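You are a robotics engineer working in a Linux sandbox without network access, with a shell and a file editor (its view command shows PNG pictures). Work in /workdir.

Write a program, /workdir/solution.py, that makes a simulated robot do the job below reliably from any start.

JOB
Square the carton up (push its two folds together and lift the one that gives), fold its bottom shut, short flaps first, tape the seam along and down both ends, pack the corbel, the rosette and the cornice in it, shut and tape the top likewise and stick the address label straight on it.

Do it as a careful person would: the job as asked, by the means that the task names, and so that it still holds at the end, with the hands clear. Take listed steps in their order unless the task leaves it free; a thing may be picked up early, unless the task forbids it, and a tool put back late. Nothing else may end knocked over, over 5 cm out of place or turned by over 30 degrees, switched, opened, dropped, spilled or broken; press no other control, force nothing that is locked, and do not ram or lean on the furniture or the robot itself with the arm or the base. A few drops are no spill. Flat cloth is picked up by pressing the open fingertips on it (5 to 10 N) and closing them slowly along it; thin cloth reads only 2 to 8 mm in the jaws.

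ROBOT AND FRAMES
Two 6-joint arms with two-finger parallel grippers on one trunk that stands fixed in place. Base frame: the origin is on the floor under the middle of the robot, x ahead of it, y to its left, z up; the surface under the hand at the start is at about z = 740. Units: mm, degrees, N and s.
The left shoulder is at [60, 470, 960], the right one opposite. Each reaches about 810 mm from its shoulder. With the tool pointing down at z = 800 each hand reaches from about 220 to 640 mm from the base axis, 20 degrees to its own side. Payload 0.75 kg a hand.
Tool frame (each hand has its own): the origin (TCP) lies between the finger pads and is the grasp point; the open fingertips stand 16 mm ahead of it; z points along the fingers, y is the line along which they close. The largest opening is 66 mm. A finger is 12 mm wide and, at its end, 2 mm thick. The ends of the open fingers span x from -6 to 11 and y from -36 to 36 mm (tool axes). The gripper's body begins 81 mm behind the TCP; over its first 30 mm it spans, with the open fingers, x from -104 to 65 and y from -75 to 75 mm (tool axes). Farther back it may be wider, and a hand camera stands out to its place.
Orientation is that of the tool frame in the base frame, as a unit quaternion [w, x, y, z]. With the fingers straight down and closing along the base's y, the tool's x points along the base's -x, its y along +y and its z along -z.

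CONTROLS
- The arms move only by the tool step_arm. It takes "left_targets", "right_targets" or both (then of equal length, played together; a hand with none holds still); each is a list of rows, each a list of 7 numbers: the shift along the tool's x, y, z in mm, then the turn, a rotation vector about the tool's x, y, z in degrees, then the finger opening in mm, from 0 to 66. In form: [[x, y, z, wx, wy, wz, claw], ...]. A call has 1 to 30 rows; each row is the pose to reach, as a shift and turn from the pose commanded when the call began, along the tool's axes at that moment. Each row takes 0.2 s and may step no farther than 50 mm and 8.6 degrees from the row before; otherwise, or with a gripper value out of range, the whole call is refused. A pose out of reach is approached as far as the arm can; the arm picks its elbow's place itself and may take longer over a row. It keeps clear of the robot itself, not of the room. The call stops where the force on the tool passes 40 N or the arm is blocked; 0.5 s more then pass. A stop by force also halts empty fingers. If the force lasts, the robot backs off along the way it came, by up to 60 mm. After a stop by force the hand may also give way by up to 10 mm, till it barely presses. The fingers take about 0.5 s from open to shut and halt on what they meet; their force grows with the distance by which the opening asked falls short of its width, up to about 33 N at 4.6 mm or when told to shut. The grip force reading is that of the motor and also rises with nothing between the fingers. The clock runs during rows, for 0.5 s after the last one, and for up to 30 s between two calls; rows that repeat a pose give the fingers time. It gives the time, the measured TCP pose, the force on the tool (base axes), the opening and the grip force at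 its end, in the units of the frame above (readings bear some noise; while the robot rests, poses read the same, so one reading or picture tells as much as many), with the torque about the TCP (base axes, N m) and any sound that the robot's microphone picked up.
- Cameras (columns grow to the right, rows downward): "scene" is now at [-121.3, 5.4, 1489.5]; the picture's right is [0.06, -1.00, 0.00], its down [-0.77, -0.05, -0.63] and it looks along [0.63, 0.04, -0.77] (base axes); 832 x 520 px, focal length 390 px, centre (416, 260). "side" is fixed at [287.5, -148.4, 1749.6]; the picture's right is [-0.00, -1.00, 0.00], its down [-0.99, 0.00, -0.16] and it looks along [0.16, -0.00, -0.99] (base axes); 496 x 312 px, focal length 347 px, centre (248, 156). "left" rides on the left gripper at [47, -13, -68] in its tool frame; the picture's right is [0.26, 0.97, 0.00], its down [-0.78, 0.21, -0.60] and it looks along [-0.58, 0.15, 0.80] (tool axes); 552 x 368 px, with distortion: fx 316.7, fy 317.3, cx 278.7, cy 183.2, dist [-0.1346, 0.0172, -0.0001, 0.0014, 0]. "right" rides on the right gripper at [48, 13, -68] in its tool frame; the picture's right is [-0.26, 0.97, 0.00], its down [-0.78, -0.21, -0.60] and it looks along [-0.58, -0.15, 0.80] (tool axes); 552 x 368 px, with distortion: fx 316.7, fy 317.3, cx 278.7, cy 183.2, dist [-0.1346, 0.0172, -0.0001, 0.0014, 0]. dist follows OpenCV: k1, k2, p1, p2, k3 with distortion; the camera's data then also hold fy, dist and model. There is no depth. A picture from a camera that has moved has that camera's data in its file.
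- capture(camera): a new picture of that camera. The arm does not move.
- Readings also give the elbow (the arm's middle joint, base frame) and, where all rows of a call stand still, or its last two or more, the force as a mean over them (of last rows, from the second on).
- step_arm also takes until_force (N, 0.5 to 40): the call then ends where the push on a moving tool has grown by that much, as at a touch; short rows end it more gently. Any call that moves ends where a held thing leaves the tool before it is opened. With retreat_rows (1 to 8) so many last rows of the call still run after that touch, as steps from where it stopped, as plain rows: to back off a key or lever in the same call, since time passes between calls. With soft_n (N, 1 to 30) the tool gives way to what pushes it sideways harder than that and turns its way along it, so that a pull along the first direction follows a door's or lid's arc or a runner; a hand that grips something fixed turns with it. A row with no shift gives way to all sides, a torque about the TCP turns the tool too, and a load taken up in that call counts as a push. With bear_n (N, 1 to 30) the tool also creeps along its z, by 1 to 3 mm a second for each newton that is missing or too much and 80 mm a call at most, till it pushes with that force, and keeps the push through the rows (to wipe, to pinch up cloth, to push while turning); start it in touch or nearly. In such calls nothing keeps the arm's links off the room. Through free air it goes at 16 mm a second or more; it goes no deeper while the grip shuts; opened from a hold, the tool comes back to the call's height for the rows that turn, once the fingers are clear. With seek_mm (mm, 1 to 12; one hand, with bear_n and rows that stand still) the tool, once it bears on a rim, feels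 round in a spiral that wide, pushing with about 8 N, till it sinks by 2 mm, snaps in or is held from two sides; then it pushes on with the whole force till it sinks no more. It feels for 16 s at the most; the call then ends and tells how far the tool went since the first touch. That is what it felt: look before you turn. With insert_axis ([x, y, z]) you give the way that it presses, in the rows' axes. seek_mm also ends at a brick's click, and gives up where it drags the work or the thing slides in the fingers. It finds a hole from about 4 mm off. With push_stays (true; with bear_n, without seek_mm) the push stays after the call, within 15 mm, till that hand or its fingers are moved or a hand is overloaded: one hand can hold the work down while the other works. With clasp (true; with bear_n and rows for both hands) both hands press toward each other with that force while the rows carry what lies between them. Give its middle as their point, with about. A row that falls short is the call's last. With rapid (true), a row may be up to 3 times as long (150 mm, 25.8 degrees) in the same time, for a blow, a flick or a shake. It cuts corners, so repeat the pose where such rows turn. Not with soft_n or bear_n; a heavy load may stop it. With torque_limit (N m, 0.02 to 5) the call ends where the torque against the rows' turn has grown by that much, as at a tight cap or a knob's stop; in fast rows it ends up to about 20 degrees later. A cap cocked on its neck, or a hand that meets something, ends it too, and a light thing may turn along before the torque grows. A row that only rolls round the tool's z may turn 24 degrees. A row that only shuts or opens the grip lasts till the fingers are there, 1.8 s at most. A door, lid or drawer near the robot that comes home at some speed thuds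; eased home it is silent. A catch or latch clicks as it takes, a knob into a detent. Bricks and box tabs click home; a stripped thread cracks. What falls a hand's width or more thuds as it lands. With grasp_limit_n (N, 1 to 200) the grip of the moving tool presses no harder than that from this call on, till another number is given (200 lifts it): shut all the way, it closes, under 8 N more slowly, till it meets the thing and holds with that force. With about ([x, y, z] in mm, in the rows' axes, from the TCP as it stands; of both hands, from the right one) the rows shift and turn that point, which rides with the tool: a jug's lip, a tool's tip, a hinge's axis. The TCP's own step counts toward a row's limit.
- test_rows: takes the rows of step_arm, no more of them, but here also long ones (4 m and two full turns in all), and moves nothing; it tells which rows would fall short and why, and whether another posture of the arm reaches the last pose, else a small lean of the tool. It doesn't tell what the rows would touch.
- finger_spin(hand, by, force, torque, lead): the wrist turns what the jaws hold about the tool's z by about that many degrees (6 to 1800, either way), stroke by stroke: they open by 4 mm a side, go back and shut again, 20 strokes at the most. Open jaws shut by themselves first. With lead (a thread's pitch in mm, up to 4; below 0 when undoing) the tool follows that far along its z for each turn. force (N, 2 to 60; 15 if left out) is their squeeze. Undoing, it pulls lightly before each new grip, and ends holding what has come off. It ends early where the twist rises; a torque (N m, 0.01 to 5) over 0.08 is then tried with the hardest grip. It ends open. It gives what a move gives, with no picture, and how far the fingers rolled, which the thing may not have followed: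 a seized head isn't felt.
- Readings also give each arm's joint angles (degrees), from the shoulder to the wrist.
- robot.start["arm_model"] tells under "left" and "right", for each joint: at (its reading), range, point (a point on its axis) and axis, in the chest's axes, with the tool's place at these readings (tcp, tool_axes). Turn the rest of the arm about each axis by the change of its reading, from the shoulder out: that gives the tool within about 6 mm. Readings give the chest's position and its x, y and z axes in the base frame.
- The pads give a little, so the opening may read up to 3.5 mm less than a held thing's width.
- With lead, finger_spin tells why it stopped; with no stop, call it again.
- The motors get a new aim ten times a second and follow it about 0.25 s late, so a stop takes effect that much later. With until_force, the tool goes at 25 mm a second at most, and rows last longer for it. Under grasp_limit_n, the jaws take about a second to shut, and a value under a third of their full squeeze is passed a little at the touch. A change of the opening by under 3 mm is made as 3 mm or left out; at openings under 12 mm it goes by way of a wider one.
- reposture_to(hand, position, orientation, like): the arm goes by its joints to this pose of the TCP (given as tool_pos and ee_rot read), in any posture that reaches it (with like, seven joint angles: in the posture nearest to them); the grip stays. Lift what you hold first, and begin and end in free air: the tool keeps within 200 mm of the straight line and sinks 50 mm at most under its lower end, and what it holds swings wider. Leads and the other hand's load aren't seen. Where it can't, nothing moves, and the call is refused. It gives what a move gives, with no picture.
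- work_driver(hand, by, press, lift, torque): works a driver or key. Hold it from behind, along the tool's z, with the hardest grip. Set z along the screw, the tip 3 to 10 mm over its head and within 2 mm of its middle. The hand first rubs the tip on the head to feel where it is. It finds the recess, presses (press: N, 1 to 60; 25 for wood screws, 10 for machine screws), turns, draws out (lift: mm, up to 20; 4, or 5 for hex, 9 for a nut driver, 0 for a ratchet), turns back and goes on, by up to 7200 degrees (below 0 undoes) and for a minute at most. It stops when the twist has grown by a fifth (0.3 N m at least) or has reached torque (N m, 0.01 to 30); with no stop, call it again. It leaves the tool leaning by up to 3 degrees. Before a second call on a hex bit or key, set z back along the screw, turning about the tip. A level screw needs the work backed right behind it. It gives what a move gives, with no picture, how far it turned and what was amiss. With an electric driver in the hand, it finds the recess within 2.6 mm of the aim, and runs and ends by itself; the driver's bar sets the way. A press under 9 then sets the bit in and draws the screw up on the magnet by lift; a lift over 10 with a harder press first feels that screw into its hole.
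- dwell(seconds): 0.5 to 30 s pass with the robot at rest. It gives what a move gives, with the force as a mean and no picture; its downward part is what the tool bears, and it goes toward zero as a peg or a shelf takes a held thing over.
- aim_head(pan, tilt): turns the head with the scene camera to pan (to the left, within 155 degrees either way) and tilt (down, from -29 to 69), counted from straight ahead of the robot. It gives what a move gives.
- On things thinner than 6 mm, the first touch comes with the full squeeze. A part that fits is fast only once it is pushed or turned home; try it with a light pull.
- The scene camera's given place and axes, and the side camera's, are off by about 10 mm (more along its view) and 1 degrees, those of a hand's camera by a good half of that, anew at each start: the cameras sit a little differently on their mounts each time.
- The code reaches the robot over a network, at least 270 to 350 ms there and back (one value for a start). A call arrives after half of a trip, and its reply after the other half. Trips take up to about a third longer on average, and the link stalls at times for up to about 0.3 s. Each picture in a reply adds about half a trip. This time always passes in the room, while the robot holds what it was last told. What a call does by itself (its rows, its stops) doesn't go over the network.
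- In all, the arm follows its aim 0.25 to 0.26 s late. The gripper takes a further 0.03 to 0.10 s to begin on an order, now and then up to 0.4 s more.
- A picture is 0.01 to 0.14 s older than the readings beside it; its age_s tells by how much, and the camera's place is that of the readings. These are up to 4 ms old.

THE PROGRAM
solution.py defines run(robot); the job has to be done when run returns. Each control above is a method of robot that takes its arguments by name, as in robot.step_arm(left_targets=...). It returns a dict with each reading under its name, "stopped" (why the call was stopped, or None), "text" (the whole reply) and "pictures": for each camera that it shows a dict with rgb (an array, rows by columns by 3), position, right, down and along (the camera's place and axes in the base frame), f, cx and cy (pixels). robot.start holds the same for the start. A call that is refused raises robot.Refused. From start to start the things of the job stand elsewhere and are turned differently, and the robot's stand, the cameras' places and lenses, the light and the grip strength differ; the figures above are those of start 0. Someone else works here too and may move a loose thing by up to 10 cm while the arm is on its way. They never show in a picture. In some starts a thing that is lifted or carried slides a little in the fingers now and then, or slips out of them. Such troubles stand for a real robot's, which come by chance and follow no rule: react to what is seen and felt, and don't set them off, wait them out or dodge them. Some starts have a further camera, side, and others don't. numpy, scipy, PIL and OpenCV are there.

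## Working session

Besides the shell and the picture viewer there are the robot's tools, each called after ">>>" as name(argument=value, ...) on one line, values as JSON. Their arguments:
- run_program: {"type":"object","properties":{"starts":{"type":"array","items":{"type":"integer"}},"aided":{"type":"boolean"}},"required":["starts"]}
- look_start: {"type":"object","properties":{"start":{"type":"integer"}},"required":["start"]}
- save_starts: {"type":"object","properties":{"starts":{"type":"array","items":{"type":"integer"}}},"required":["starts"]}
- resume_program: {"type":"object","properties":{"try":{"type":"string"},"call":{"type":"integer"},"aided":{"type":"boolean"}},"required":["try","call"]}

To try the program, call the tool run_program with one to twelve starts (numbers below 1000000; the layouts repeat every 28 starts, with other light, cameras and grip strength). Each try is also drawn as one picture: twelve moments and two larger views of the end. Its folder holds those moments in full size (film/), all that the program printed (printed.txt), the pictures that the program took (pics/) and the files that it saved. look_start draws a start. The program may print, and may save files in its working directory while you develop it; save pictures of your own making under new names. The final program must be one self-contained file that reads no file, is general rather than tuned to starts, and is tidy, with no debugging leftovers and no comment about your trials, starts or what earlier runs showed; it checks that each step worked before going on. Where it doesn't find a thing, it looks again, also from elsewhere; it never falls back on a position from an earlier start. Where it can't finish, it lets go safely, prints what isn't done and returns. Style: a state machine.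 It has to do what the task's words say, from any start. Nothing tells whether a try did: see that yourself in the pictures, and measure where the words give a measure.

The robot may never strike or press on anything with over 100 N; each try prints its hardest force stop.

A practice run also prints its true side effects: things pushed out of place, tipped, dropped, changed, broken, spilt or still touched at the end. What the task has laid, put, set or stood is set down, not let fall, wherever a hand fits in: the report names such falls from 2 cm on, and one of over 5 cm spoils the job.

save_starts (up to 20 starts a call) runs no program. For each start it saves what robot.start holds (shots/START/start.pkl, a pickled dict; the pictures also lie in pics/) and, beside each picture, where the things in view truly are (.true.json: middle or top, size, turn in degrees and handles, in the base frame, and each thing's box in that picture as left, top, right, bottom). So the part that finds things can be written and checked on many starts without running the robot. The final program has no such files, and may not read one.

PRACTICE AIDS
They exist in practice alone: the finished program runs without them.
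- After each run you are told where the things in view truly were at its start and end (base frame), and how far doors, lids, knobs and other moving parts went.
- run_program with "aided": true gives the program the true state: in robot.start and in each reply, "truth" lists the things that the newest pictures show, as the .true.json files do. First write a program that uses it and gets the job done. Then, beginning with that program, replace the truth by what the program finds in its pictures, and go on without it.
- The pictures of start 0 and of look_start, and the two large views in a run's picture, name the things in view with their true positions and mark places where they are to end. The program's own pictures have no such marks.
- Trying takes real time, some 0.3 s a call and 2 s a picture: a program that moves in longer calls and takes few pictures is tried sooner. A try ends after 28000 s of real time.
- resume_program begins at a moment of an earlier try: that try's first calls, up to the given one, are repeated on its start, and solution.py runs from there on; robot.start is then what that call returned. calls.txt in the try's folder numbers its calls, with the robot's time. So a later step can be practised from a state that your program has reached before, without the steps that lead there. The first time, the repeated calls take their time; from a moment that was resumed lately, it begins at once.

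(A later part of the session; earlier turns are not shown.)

```bash
cd /workdir; cat runs/014*/log.txt | cut -c1-200; cat runs/017*/log.txt | cut -c1-200; cat runs/025*/log.txt | cut -c1-200 | head -4; cat runs/033*/log.txt | cut -c1-200
```

```text
#26 down: c[] yNone tNone? L=2 B=178 b[0 - 0? 0 ] t[0 - 0? 0 ]  | l e[ 4 -1  4] F[-12  10  15] r e[-2  0  0] F[-6  1  8]
#28 slid: c[] yNone tNone? L=2 B=178 b[0 - 0 0 ] t[0 - 0 0 ]  | l e[ 5 -2  4] F[-8  7  9] r e[3 0 0] F[-7 -3  3]
   STOP 31 ['stopped in row 4 (right hand): the force on the tool passed its limit at 40 N (the readings are from after the stop); the commanded pose is now the measured one']
#34 in: c[446, -41, 742] y-91.0 t0 L=2 B=178 R=2 b[0 -0 0 0? ] t[0 -0 0? 0 ]  | l e[0 0 0] F[-3  2  3] r e[0 0 0] F[1 1 0]
MARK down call 35
[444.9  67.3 742.6] [ 452.  -309.2  747.3]
#37 a0 P6 d364: c[444, -42, 742] y-90.0 t0 L=2 B=178 R=2 b[0 -0 0 0 ] t[0 -0 0? 0 ]  | l e[ 0 -5  4] F[ 8 -1  0] r e[  8 -10   4] F[  4 -12   3]
#39 a4 P6 d363: c[444, -37, 749] y-91.0 t4 L=2 B=178 R=2 b[0 -0 0 0? ] t[0 -0 0 0 ]  | l e[ 2 -2  4] F[9 1 0] r e[ 5 -4  4] F[ 6 -6 -6]
#41 a8 P6 d363: c[443, -36, 756] y-91.0 t8 L=2 B=178 R=2 b[0 -0 0 0? ] t[0 -0 0 0 ]  | l e[ 2 -1  4] F[4 5 0] r e[ 4 -4  4] F[ 7 -7 -7]
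#43 a12 P6 d362: c[444, -35, 764] y-91.0 t12 L=2 B=178 R=2 b[0 -0 0 0? ] t[0 -0 0 0 ]  | l e[ 2 -1  4] F[3 6 0] r e[ 4 -2  5] F[ 0 -6 -6]
#45 a12 P9 d362: c[444, -35, 764] y-91.0 t12 L=3 B=177 R=3 b[0 -0 0 0? ] t[0 -0 0 0 ]  | l e[ 2 -1  4] F[ 2  8 -1] r e[ 4 -2  7] F[  0 -10  -4]
#47 a12 P12 d346: c[442, -42, 742] y-90.0 t0 L=35 B=145 R=35 b[0 -0 0 0 ] t[0 -0 0? 0 ]  | l e[-2 -6  5] F[ 3  7 -4] r e[ 1 10  9] F[ 2 -8 -2]
MARK gave call 50
[ 441.4 -149.5  742.1]
#57 alone: c[442, -42, 742] y-90.0 t0 L=90 B=90 R=90 b[0 -0 0? 0 ] t[0 -0 0? 0? ]  | l e[ 2 -4  9] F[ 8 -6 -8] r e[-3  6  2] F[ 3 -1 20]
[ 26.8  23.8 100.3  58.1  48.4 -11.7]
[ 49.9  12.3 140.9  -6.9 -45.3   3.5]
#63 ready: c[442, -42, 742] y-90.0 t0 L=90 B=90 R=90 b[0 -0 0 0 ] t[0? -0 0? 0 ]  | l e[-1  1  0] F[ 4 -3  4] r e[-2  6  2] F[-2 -2 18]
MARK ready call 64
#66 b45: c[442, -42, 742] y-90.0 t0 L=90 B=90 R=90 b[42 -0 0 0 ] t[0 -0 0? 0 ]  | l e[ 1  3 -3] F[-4 10  7] r e[-2  5  2] F[-2 -4 20]
#68 b45 back: c[442, -42, 742] y-90.0 t0 L=90 B=90 R=90 b[19 -0 0 0 ] t[0? -0 0? 0 ]  | l e[-3 -2  2] F[ 4 -4 -8] r e[-2  5  2] F[-1 -2 19]
#70 b90: c[443, -42, 742] y-90.0 t0 L=89 B=91 R=89 b[80 -0 0 0 ] t[0 -0 0? 0 ]  | l e[-6 -3 -2] F[-5  9  5] r e[-2  5  2] F[-2 -3 19]
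#72 b90 back: c[443, -42, 742] y-90.0 t0 L=89 B=91 R=89 b[40 -0 0 0 ] t[0? -0 0? 0 ]  | l e[-4  0  1] F[ 4 -6 -8] r e[-2  5  2] F[-2 -2 19]
#74 b120: c[462, -35, 742] y-100.0 t0 L=88 B=92 R=88 b[57 -0 0 0 ] t[0 -0 0? 0 ]  | l e[-3  0 -2] F[-3  8  5] r e[-2  4  1] F[-2 -2 17]
MARK b120 call 75
#77 b120 back: c[462, -35, 742] y-100.0 t0 L=88 B=92 R=88 b[40 -0 0 0 ] t[0? -0 0? 0 ]  | l e[-3  0 -1] F[ 3 -7 -8] r e[-2  4  0] F[-2 -2 18]
#79 b100: c[471, -33, 742] y-104.0 t0 L=87 B=93 R=87 b[42 -0 0 0 ] t[0 -0 0? 0 ]  | l e[-3 -2 -1] F[-3  8  5] r e[-2  5  0] F[-2 -2 16]
#81 right off: c[472, -31, 743] y-105.0 t1 L=84 B=96 R=84 b[41 -0 -2 0 ] t[0 -0 0? 0 ]  | l e[-3 -2 -1] F[-2  5  5] r e[1 2 4] F[ 9  4 -4]
#83 left off: c[472, -30, 743] y-105.0 t1 L=83 B=97 R=83 b[41 -0 -2 0 ] t[0? -0 0? 0 ]  | l e[0 1 0] F[ 3 -7 -8] r e[1 1 5] F[ 8  4 -3]
#85 later: c[472, -30, 743] y-105.0 t1 L=83 B=97 R=83 b[41 -0 -2 0 ] t[0? -0 0? 0 ]  | l e[-1  3  1] F[ 2 -6 -7] r e[0 1 5] F[ 7  3 -3]
#92 clear: c[472, -30, 743] y-105.0 t1 L=83? B=97 R=83 b[41? -0 -2? 0 ] t[- -0 0? 0 ]  | l e[ 0 -1  0] F[-6  4 -4] r e[ 1 -2 16] F[ 2  1 -2]
#108 down: c[308, -122, 865] y-66.0 t90 L=82 B=98 R=82 b[40 -0 -3 0 ] t[0 -0 0? 0 ]  | l e[ 3 -1  2] F[-1  1  0] r e[0 0 3] F[14 13  4]
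MARK down call 109
[ 385.1 -109.1  740. ] -66.0
#127 over: c[300, -94, 864] y-66.0 t89 L=82 B=98 R=82 b[39 -0 -4 0 ] t[0 -0 0? 0 ]  | l e[-2  0 -1] F[ 2 -4 -3] r e[0 1 4] F[ 9 10  1]
#129 near45: c[298, -103, 864] y-65.0 t90 L=86 B=94 R=86 b[57 -0 -2 0 ] t[0 -0 0? 0 ]  | l e[ 0 -1 -3] F[-8 13 -1] r e[-6  4  3] F[14 15  2]
#131 near90: c[299, -106, 864] y-65.0 t90 L=87 B=93 R=87 b[89 -0 -2 0 ] t[0 -0? 1 0 ]  | l e[-1  2 -3] F[ 2 -2  8] r e[-6  5  3] F[12 13  1]
   STOP 133 ['stopped in row 2 (left hand): the held thing left the tool; the commanded pose is now the measured one']
#134 creased: c[311, -125, 864] y-64.0 t90 L=91 B=89 R=91 b[163 -0 -1 0 ] t[0 -0? 0 0 ]  | l e[0 0 0] F[-2  4  0] r e[0 0 0] F[-3 -3 -1]
14.8
#137 short: c[305, -112, 864] y-65.0 t90 L=87 B=93 R=87 b[130 -0 -1 0 ] t[0 -0 0? 0 ]  | l e[ 0 -3 -4] F[  5 -11   0] r e[0 0 0] F[-2 -2  0]
#142 turned: c[452, -55, 865] y114.0 t90 L=87 B=93 R=87 b[129 -0 -1 0 ] t[0 -0 0? -0 ]  | l e[ 0 -1 -4] F[ 3 -5 -1] r e[0 5 4] F[0 1 7]
#147 over: c[451, -53, 865] y114.0 t90 L=87 B=93 R=87 b[128 -0 -1 0 ] t[0 -0 0? -0 ]  | l e[ 1 -1  1] F[  7 -10  -1] r e[-1  6  3] F[-1  1  6]
#149 near45: c[455, -60, 864] y112.0 t90 L=87 B=93 R=87 b[128 44 -1 0 ] t[0 -0 0? 0 ]  | l e[ 2 -1 -1] F[-8 14  0] r e[2 4 2] F[1 1 8]
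#151 near90: c[455, -60, 864] y112.0 t90 L=87 B=93 R=87 b[117 81 -1 -3 ] t[0? -0 1 0 ]  | l e[2 0 3] F[-2  6 13] r e[2 3 2] F[ 2 -1  6]
   STOP 153 ['stopped in row 2 (left hand): the held thing left the tool; the commanded pose is now the measured one']
#154 creased: c[459, -64, 864] y112.0 t90 L=87 B=93 R=87 b[92 160 -1 -2 ] t[0? -0 1 0 ]  | l e[0 0 0] F[ 2 -2  1] r e[0 0 0] F[1 2 1]
16.6
#157 short: c[458, -64, 864] y112.0 t90 L=87 B=93 R=87 b[92 97 -1 -2 ] t[0 -0 1? 0 ]  | l e[ 2 -4  1] F[  7 -10   1] r e[0 0 0] F[1 0 1]
MARK short call 158
#163 first0: c[458, -64, 864] y112.0 t90 L=87 B=93 R=87 b[92 97 -1 -2 ] t[0 -0 1? 0 ]  | l e[ 0 -1  0] F[ 2 -2  3] r e[0 0 0] F[2 1 0]
#165 first30: c[457, -63, 865] y113.0 t90 L=87 B=93 R=87 b[92 97 28 -1 ] t[0 -0 1? 1 ]  | l e[12  8 -2] F[14 -6  3] r e[-2 -1  0] F[-3 -5  2]
#167 first60: c[456, -63, 864] y113.0 t90 L=87 B=93 R=87 b[92 97 46 -1 ] t[0 -0 1? 2 ]  | l e[21 13  3] F[11 -4  8] r e[-2 -1  0] F[-3 -4  1]
#169 first90: c[456, -62, 864] y113.0 t90 L=87 B=93 R=87 b[92 96 88 -1 ] t[0? -0 0 2 ]  | l e[20 11  2] F[ 5  1 10] r e[-2 -1  0] F[-2 -3  1]
#172 press: c[456, -62, 864] y113.0 t90 L=87 B=93 R=87 b[92 96 90 -1 ] t[0? -0 0 2 ]  | l e[18 10  0] F[ 4  2 25] r e[-2 -1  0] F[-3 -4  0]
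MARK first call 173
#177 second30: c[458, -62, 864] y113.0 t90 L=87 B=93 R=87 b[92 96 90 25 ] t[0 -0 2 4? ]  | l e[20 11  0] F[ 0  6 20] r e[-1  3 -1] F[-13 -11   1]
#179 second60: c[458, -62, 864] y113.0 t90 L=87 B=93 R=87 b[92 96 90 58 ] t[0 -0 2 4? ]  | l e[20 11  0] F[ 1  7 21] r e[-1  3 -2] F[-8 -8  5]
#181 second90: c[457, -62, 864] y113.0 t90 L=87 B=93 R=87 b[92 96 90 89 ] t[0 -0 1 4? ]  | l e[19 10  0] F[ 0  7 22] r e[-1  3 -2] F[-2 -3  9]
#193 shut: c[459, -62, 864] y113.0 t90 L=87 B=93 R=87 b[92 96 90 90 ] t[0? -0 2 -0 ]  | l e[ 0  3 -1] F[-4  7 26] r e[ 0 -2  0] F[ 0 -2  2]
MARK shut call 194
```

```bash
cd /workdir; cat runs/039*/log.txt | cut -c1-220; cat runs/041*/log.txt | cut -c1-220; cat runs/046*/log.txt | cut -c1-200
```

```text
#164 placed: c[435, -71, 864] y138.0 t90 L=87 B=93 R=87 b[92 97 -1 -1 ] t[0 -0 1? -0 ]  | l e[-2  1  0] F[ 4 -7 -1] r e[0 1 4] F[1 0 6]
#173 press: c[433, -70, 864] y138.0 t90 L=88 B=92 R=88 b[91 90 90 -1 ] t[0? -0 0 0 ]  | l e[16  8  0] F[ 4  0 28] r e[ 0 -1  3] F[ 0 -2  8]
#192 shut: c[431, -74, 864] y138.0 t90 L=88 B=92 R=88 b[97 93 91 90 ] t[0? -0 -3 4 ]  | l e[-4  2  0] F[-6  9 29] r e[0 0 0] F[10  2  2]
MARK shut call 193
#198 above: c[431, -74, 864] y138.0 t90 L=88? B=92 R=88 b[97 92 91 90 ] t[0? -0 -3 4 ]  | l e[-4  1  0] F[-5  7 29] r e[0 0 0] F[-6  1 -1]
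#206 high: c[431, -75, 864] y138.0 t90 L=88? B=92 R=88 b[97 92 90 90 ] t[0? -0 -3 4 ]  | l e[-4  1  0] F[-5  7 27] r e[ 1 -1  1] F[  3  -2 -10]
#214 ready: c[431, -75, 864] y138.0 t90 L=88? B=92 R=88 b[97 92 90 90 ] t[0? -0 -3 4 ]  | l e[-4  0  0] F[-5  6 28] r e[ 1  0 -2] F[18  2  1]
MARK ready call 215
    218 heard: rip
#219 touch: c[431, -75, 864] y138.0 t90 L=88? B=92 R=88 b[97 92 90 90 ] t[0? -0 -3 4 ]  | l e[-4  0  0] F[-5  6 28] r e[-1 -4 -2] F[20 -4 -4]
    220 heard: rip, rip
#223 land: c[431, -75, 864] y138.0 t90 L=88? B=92 R=88 b[97 92 90 90 ] t[0? -0 -3 4 ]  | l e[-3  0  0] F[-3  5 27] r e[ 2 -8 -7] F[13  0  6]
    224 heard: rip, rip
#226 top: c[431, -76, 864] y138.0 t90 L=88? B=92 R=88 b[97 92 90 90 ] t[0? -0 -3 4 ]  | l e[-3  0  0] F[-3  5 27] r e[ 0 -6 -5] F[9 3 6]
#229 free: c[433, -74, 864] y138.0 t90 L=88 B=92 R=88 b[96 92 90 90 ] t[0? -0 -1? 2 ]  | l e[ 0  0 -4] F[ 0 -1 -6] r e[-1 -6 -5] F[9 3 5]
#236 side: c[433, -74, 864] y138.0 t90 L=88? B=92 R=88 b[94 91 90 90 ] t[0? -0 -1 2 ]  | l e[-2 -1  5] F[-4  6 32] r e[-1 -6 -5] F[6 2 3]
MARK side call 237
    238 heard: rip, rip, rip, rip
#240 top: c[433, -74, 864] y138.0 t90 L=88? B=92 R=88 b[94 91 90 90 ] t[0? -0 -1 2 ]  | l e[-2 -2  5] F[-2  4 32] r e[ -6  -1 -10] F[  0 -10  -2]
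#242 off: c[433, -74, 864] y138.0 t90 L=88? B=92 R=88 b[94 91 90 90 ] t[0? -0 -1 2 ]  | l e[-2 -2  5] F[-3  3 32] r e[-11   0 -20] F[  2 -14  -7]
#245 wall: c[433, -74, 864] y138.0 t90 L=88? B=92 R=88 b[94 91 90 90 ] t[0? -0 -1 2 ]  | l e[-2 -2  5] F[-3  3 31] r e[11 -6 -1] F[-2 19 -4]
#247 down: c[433, -74, 864] y138.0 t90 L=88? B=92 R=88 b[94 91 90 90 ] t[0? -0 -1 2 ]  | l e[-2 -2  5] F[-2  3 31] r e[10 -9  1] F[-2  3 -1]
#250 up: c[433, -74, 864] y138.0 t90 L=88? B=92 R=88 b[94 91 90 90 ] t[0? -0 -1 2 ]  | l e[-2 -3  5] F[-2  2 32] r e[-6 -1 -1] F[ 0  4 -8]
#252 cut: c[433, -74, 864] y138.0 t90 L=88? B=92 R=88 b[94 91 90 90 ] t[0? -0 -1 2 ]  | l e[-2 -3  5] F[-1  2 32] r e[-3 -3  0] F[ 1  3 -8]
MARK taped call 253
[ 379.5 -129.5  740. ] -42.0
    239 heard: rip, rip, rip, rip
#240 top: c[433, -74, 864] y138.0 t90 L=88? B=92 R=88 b[94 91 90 90 ] t[0? -0 -1 2 ]  | l e[-2 -2  5] F[-6  6 36] r e[ -5  -1 -11] F[  0 -10   1]
   roller [-86.1  -4.6 185.7] read [-94.5  -3.6 177.2] psi 38 axis [-0.03, -1.0, 0.02] slip [-3.8 -0.8  0.6] op 22.6 M [0.03, -0.43, 0.2]
#242 off: c[433, -74, 864] y138.0 t90 L=88? B=92 R=88 b[94 91 90 90 ] t[0? -0 -1 2 ]  | l e[-2 -2  5] F[-6  6 37] r e[ -7  -2 -10] F[  2 -14  -7]
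   roller [-141.9   -5.1  175.3] read [-136.7   -3.3  172.9] psi 44 axis [-0.05, -1.0, 0.0] slip [-0.1 -1.2 -2.4] op 21.6 M [0.06, 0.51, 0.2]
#244 by: c[433, -74, 864] y138.0 t90 L=88? B=92 R=88 b[94 91 90 90 ] t[0? -0 -1 2 ]  | l e[-2 -3  5] F[-5  4 37] r e[-4 -1  1] F[  2 -14  -6]
   roller [-142.    -4.1  167.1] read [-136.9   -1.9  165.5] psi 52 axis [-0.03, -1.0, -0.02] slip [ 0.4 -1.  -1.8] op 21.6 M [0.01, 0.54, 0.24]
    245 heard: rip
#246 wall: c[433, -74, 864] y138.0 t90 L=88? B=92 R=88 b[94 91 90 90 ] t[0? -0 -1 2 ]  | l e[-2 -3  5] F[-4  4 36] r e[13 -9 -3] F[-5 21 -4]
   roller [-121.7   -2.7  157.4] read [-103.1   -2.5  170.2] psi 50 axis [-0.06, -1.0, -0.02] slip [ 5.1 -0.6 -5.5] op 22.9 M [-0.09, 1.07, -0.07]
    247 heard: rip
#248 down: c[433, -74, 864] y138.0 t90 L=88? B=92 R=88 b[94 91 90 90 ] t[0? -0 -1 2 ]  | l e[-2 -3  5] F[-5  5 36] r e[ 15 -10   2] F[-5  3 -1]
   roller [-122.    -2.9  140.4] read [-101.7   -2.5  155.1] psi 49 axis [-0.06, -1.0, -0.02] slip [ 5.7 -0.6 -5.8] op 22.9 M [-0.14, 0.96, -0.32]
    249 heard: rip
#250 down: c[433, -74, 864] y138.0 t90 L=88? B=92 R=88 b[94 91 90 90 ] t[0? -0 -1 2 ]  | l e[-2 -3  5] F[-3  3 36] r e[ 15 -11   2] F[-4  4  0]
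   roller [-122.4   -2.3  118.8] read [-101.2   -3.   133.8] psi 48 axis [-0.08, -1.0, -0.03] slip [ 5.  -0.7 -6.7] op 22.9 M [-0.1, 1.1, -0.31]
#252 down: c[433, -74, 864] y138.0 t90 L=88? B=92 R=88 b[94 91 90 90 ] t[0? -0 -1 2 ]  | l e[-2 -3  5] F[-3  5 37] r e[ 15 -11   1] F[-5  4  0]
   roller [-122.    -2.2  102.4] read [-100.8   -2.5  116.6] psi 49 axis [-0.06, -1.0, -0.02] slip [ 5.6 -0.4 -5.6] op 22.9 M [-0.12, 0.97, -0.27]
    254 heard: snap
#255 up: c[433, -74, 864] y138.0 t90 L=88? B=92 R=88 b[94 91 90 90 ] t[0? -0 -1 2 ]  | l e[-2 -3  5] F[-3  3 37] r e[-5  0  0] F[-1  4 -8]
   roller [-189.2    1.   185.4] read [-177.1   -2.8  184. ] psi 15 axis [0.03, -1.0, -0.02] slip [ 3.8  1.4 -1.5] op 22.1 M [-0.02, 0.01, -0.15]
#257 cut: c[433, -74, 864] y138.0 t90 L=88? B=92 R=88 b[94 91 90 90 ] t[0? -0 -1 2 ]  | l e[-2 -3  5] F[-1  3 37] r e[-5 -2  2] F[ 2  3 -8]
   roller [-150.4   -4.1  288.3] read [-144.6   -4.6  286.8] psi -3 axis [0.04, -1.0, -0.02] slip [3.4 0.9 0.2] op 21.6 M [0.21, 0.08, 0.02]
#261 away: c[433, -74, 864] y138.0 t90 L=88? B=92 R=88 b[94 91 90 90 ] t[0? -0 -1 2 ]  | l e[-2 -3  5] F[-2  2 37] r e[-1  1  0] F[12  2  4]
   roller [ 93.3   5.7 283.9] read [ 98.4  -0.5 285. ] psi -22 axis [-0.05, -1.0, -0.0] slip [-0.6  1.3 -3. ] op 21.6 M [-0.11, -0.07, 0.07]
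MARK taped call 262
#331 by: c[494, -163, 864] y93.0 t90 L=88 B=92 R=88 b[92 90 90 90 ] t[0 -0 -1? 1 ]  | l e[-2  0 -1] F[ 0  0 -6] r e[-1  0  0] F[ 7  0 -8]
#333 clasp: c[501, -166, 864] y94.0 t90 L=88 B=92 R=88 b[92 90 90 90 ] t[0 -0 -1? -2 ]  | l e[-3 -3  7] F[-11  23   9] r e[ 6 -8  1] F[  8 -14  -7]
#335 lift: c[503, -166, 888] y94.0 t90 L=88 B=92 R=88 b[91 90 90 90 ] t[0 -0 -1? -2 ]  | l e[-1 -3 -6] F[  5   5 -10] r e[ 7 -8  3] F[  9 -12  -5]
#337 top: c[483, -126, 930] y92.0 t90 L=88 B=92 R=88 b[91 90 90 90 ] t[0 -0 -1? -2 ]  | l e[-5 -4 -1] F[ 8  3 -7] r e[ 6 -8  1] F[  8 -10  -7]
#339 roll: c[434, -124, 1002] y91.0 t150 L=88 B=92 R=88 b[90 90 90 90 ] t[0 -0 0 -2? ]  | l e[-6 -1 -1] F[ 7  3 -9] r e[ 4 -5  5] F[  5 -10  -4]
#341 roll: c[350, -120, 996] y89.0 t151 L=88 B=92 R=88 b[90 90 90 90 ] t[0 -0 0 -2? ]  | l e[ 2  3 -2] F[ 6  4 -7] r e[ 1 -1  6] F[  1 -10  -2]
#343 roll: c[313, -119, 919] y89.0 t91 L=88 B=92 R=88 b[90 90 90 90 ] t[0 -0 0? -1 ]  | l e[5 5 0] F[ 4  6 -5] r e[-4  1  5] F[ 3 -9 -5]
#345 tilt: c[315, -120, 918] y89.0 t90 L=88 B=92 R=88 b[90 90 90 90 ] t[0 -0 0? -1 ]  | l e[5 3 0] F[ 2  8 -7] r e[0 2 4] F[ 1 -7 -7]
#347 low: c[315, -118, 807] y89.0 t90 L=88 B=92 R=88 b[90 90 90 90 ] t[0 -0 0 -1 ]  | l e[6 4 4] F[-7 16  5] r e[-2  3  2] F[ -6 -11   4]
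#349 down: c[315, -118, 793] y89.0 t90 L=88 B=92 R=88 b[90 90 90 90 ] t[0 -0 0 -1 ]  | l e[7 4 6] F[-7 18  6] r e[-1  3  2] F[ -7 -10   6]
#351 free: c[313, -119, 790] y89.0 t90 L=88 B=92 R=88 b[90 90 90 90 ] t[0 -0 0 -1 ]  | l e[2 1 0] F[ 8 -7 -9] r e[1 2 2] F[ 6  1 -8]
#354 up: c[313, -119, 790] y89.0 t90 L=88 B=92 R=88 b[90 90 90? 90? ] t[0 -0 0 -1 ]  | l e[0 1 0] F[ 0  0 -7] r e[-1 -1  0] F[ 9  0 -4]
MARK upright call 355
```

```bash
cd /workdir; cat mk.sh v.sh; wc -l src/*.py; cat src/kin.py src/cam.py
```

```text
#!/bin/bash
# experiment build: library + stdin
cd /workdir; cat src/kin.py src/cam.py src/rig.py src/space.py src/dev.py - > solution.py; python3 -m py_compile solution.py
#!/bin/bash
# v.sh [pattern] [cols] [scale] [first] [last] [crop]: log and montage of the newest run
cd /workdir/tmp; rm -f m1.png; R=${RUN:-$(ls -d ../runs/* | tail -1)}; [ -z "$Q" ] && { cat $R/log.txt | cut -c1-${W:-260}; tail -5 $R/printed.txt; }
python3 - "$R" "$@" <<'P'
import sys,glob,os
from dv import *
a=sys.argv[1:]+[None]*6
fs=[f for f in sorted(glob.glob(f'{a[0]}/pics/*{a[1] or ""}*.png')) if not os.path.basename(f).startswith('000')][int(a[4] or 0):int(a[5] or 999)]
ims=[]
for f in fs:
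    im=Image.fromarray(gam(np.array(Image.open(f).convert('RGB')),0.7))
    if 'scene' in f: im=im.crop(eval(a[6]) if a[6] else (170,60,670,400))
    elif 'side' not in f: im=im.rotate(180)
    ims.append(im)
if ims: mont(ims,'m1.png',int(a[2] or 4),float(a[3] or 0.8),labels=[os.path.basename(f)[:-4] for f in fs])
P
   36 src/cam.py
  111 src/dev.py
  193 src/eyes.py
  227 src/fit.py
  155 src/kin.py
  220 src/rig.py
   57 src/shapes.py
  102 src/space.py
 1101 total
import math

import cv2
import numpy as np
from scipy.spatial.transform import Rotation

EX, EY, EZ = np.eye(3)
DOWN = np.diag([-1.0, 1.0, -1.0])
SIDE = {"left": 1.0, "right": -1.0}
UPPER, FORE, HAND = math.hypot(300.0, 60.0), 300.0, 199.7
CRANK = math.atan2(60.0, 300.0)
LIMITS = np.array([[-175, 175], [-104, 70], [2, 178], [-175, 175], [-105, 126], [-175, 175]], float)


def vec(*a):
    return np.array(a, float)


def unit(v):
    return np.asarray(v, float) / np.linalg.norm(v)


def turn(axis, degrees):
    return Rotation.from_rotvec(unit(axis) * math.radians(degrees)).as_matrix()


def rotvec(R):
    return np.degrees(Rotation.from_matrix(R).as_rotvec())


def from_rotvec(w):
    return Rotation.from_rotvec(np.radians(w)).as_matrix()


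def pose(p, R=None):
    T = np.eye(4)
    T[:3, 3] = p
    if R is not None:
        T[:3, :3] = R
    return T


def inv(T):
    return pose(-T[:3, :3].T @ T[:3, 3], T[:3, :3].T)


def apply(T, p):
    return np.asarray(p, float) @ T[:3, :3].T + T[:3, 3]


def shifted(T, d):
    return pose(T[:3, 3] + d, T[:3, :3])


def nudged(T, twist):
    """A pose shifted, and turned about its origin, along the base's axes."""
    return pose(T[:3, 3] + twist[:3], from_rotvec(twist[3:]) @ T[:3, :3])


def blend(A, B, s):
    w = rotvec(A[:3, :3].T @ B[:3, :3])
    return pose(A[:3, 3] * (1 - s) + B[:3, 3] * s, A[:3, :3] @ from_rotvec(w * s))


def gap(A, B):
    return np.linalg.norm(A[:3, 3] - B[:3, 3]), np.linalg.norm(rotvec(A[:3, :3].T @ B[:3, :3]))


def wrap(a, period=360.0):
    return (a + period / 2) % period - period / 2


def aim(heading=0.0, lean=0.0, roll=0.0):
    """Tool axes: fingers lean from straight down toward the heading, then roll about themselves."""
    return turn(EZ, heading) @ turn(EY, -lean) @ DOWN @ turn(EZ, roll)


def quat(R):
    x, y, z, w = Rotation.from_matrix(R).as_quat()
    return [float(w), float(x), float(y), float(z)]


def from_quat(q):
    return Rotation.from_quat([q[1], q[2], q[3], q[0]]).as_matrix()


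def shoulder(hand):
    return vec(60.0, 470.0 * SIDE[hand], 960.0)


def forward(hand, q):
    """The tool's pose, and a point and the axis of each joint."""
    s = SIDE[hand]
    root = shoulder(hand)
    R1 = turn(EZ, -s * q[0])
    a = math.radians(q[1]) + CRANK
    elbow = root + R1 @ vec(math.sin(a), 0, math.cos(a)) * UPPER
    R3 = R1 @ turn(EY, q[1] + q[2] - 90.0)
    wrist = elbow + R3[:, 0] * FORE
    R4 = R3 @ turn(EX, -s * q[3])
    R5 = R4 @ turn(EY, q[4])
    R6 = R5 @ turn(EX, -s * q[5]) @ turn(EY, 90.0)
    points = np.array([root, root, elbow, wrist, wrist, wrist])
    axes = np.array([-s * EZ, R1[:, 1], R1[:, 1], -s * R3[:, 0], R4[:, 1], -s * R5[:, 0]])
    return pose(wrist + R6[:, 2] * HAND, R6), points, axes


def jacobian(hand, q, point=(0.0, 0.0, 0.0)):
    T, points, axes = forward(hand, q)
    return np.vstack([np.cross(axes, apply(T, point) - points).T / 1000.0, axes.T])


def inverse(hand, T, near=None):
    """Joint angles for a pose, with the wrist nearest to the given ones; None out of reach."""
    s = SIDE[hand]
    w = T[:3, 3] - T[:3, 2] * HAND - shoulder(hand)
    r, d = math.hypot(w[0], w[1]), np.linalg.norm(w)
    if not 30.0 < d < UPPER + FORE - 0.5:
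        return None
    q0 = -s * math.degrees(math.atan2(w[1], w[0]))
    q1 = math.degrees(math.atan2(r, w[2]) - math.acos((UPPER ** 2 + d * d - FORE ** 2) / (2 * UPPER * d)) - CRANK)
    q2 = math.degrees(math.acos((d * d - UPPER ** 2 - FORE ** 2) / (2 * UPPER * FORE)) + CRANK)
    M = (turn(EZ, -s * q0) @ turn(EY, q1 + q2 - 90.0)).T @ T[:3, :3] @ turn(EY, -90.0)
    b = math.degrees(math.acos(np.clip(M[0, 0], -1, 1)))
    a, c = math.degrees(math.atan2(M[1, 0], -M[2, 0])), math.degrees(math.atan2(M[0, 1], M[0, 2]))
    options = [vec(q0, q1, q2, -s * a, b, -s * c), vec(q0, q1, q2, wrap(-s * a + 180), -b, wrap(-s * c + 180))]
    if near is None:
        return min(options, key=lambda q: abs(q[3]) + 0.5 * abs(q[5]))
    for q in options:
        q[[3, 5]] = near[[3, 5]] + wrap(q[[3, 5]] - near[[3, 5]])
    return min(options, key=lambda q: np.abs(q - near).sum())


def posture(hand, T, bend):
    """Joint angles for a pose with the wrist bent down (1) or up (-1)."""
    q = inverse(hand, T)
    if q is not None and q[4] * bend < 0:
        q[3:] = wrap(q[3] + 180), -q[4], wrap(q[5] + 180)
    return q


def margin(q):
    """Degrees by which the joints stay inside their ranges."""
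    return -90.0 if q is None else float(min((q - LIMITS[:, 0]).min(), (LIMITS[:, 1] - q).min()))


def follow(hand, path, q):
    """The least margin along a path that begins near the joint angles q, and the angles at its end."""
    least = 180.0
    for T in path:
        last, q = q, inverse(hand, T, q)
        if q is None or (last is not None and np.abs(q - last).max() > 60):
            return -90.0, last
        least = min(least, margin(q))
    return least, q


class Camera:
    """A picture with the place and the lens of its camera."""

    def __init__(self, shot):
        self.rgb = np.ascontiguousarray(shot["rgb"])
        axes = np.array([shot["right"], shot["down"], shot["along"]], float).T
        self.T = pose(shot["position"], Rotation.from_matrix(axes).as_matrix())
        self.f = vec(shot["f"], shot.get("fy", shot["f"]))
        self.c = vec(shot["cx"], shot["cy"])
        self.dist = np.array(shot.get("dist", np.zeros(5)), float)

    def project(self, points):
        p = apply(inv(self.T), points)
        n = p[..., :2] / np.maximum(p[..., 2:], 1e-3)
        k1, k2, p1, p2, k3 = self.dist
        x, y = n[..., 0], n[..., 1]
        r2 = np.minimum(x * x + y * y, 3.0)
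        radial = 1 + r2 * (k1 + r2 * (k2 + r2 * k3))
        u = x * radial + 2 * p1 * x * y + p2 * (r2 + 2 * x * x)
        v = y * radial + p1 * (r2 + 2 * y * y) + 2 * p2 * x * y
        return np.stack([u, v], -1) * self.f + self.c - 0.5

    def rays(self, pixels):
        K = np.array([[self.f[0], 0, self.c[0]], [0, self.f[1], self.c[1]], [0, 0, 1]])
        n = cv2.undistortPoints(np.asarray(pixels, float).reshape(-1, 1, 2) + 0.5, K, self.dist)[:, 0]
        return np.c_[n, np.ones(len(n))] @ self.T[:3, :3].T

    def on_level(self, pixels, z):
        d = self.rays(pixels)
        return self.T[:3, 3] + d * ((z - self.T[2, 3]) / d[:, 2])[:, None]

    def sample(self, points, image=None):
        uv = self.project(points).astype(np.float32)
        return cv2.remap(self.rgb if image is None else image, uv[..., 0], uv[..., 1], cv2.INTER_LINEAR)
```

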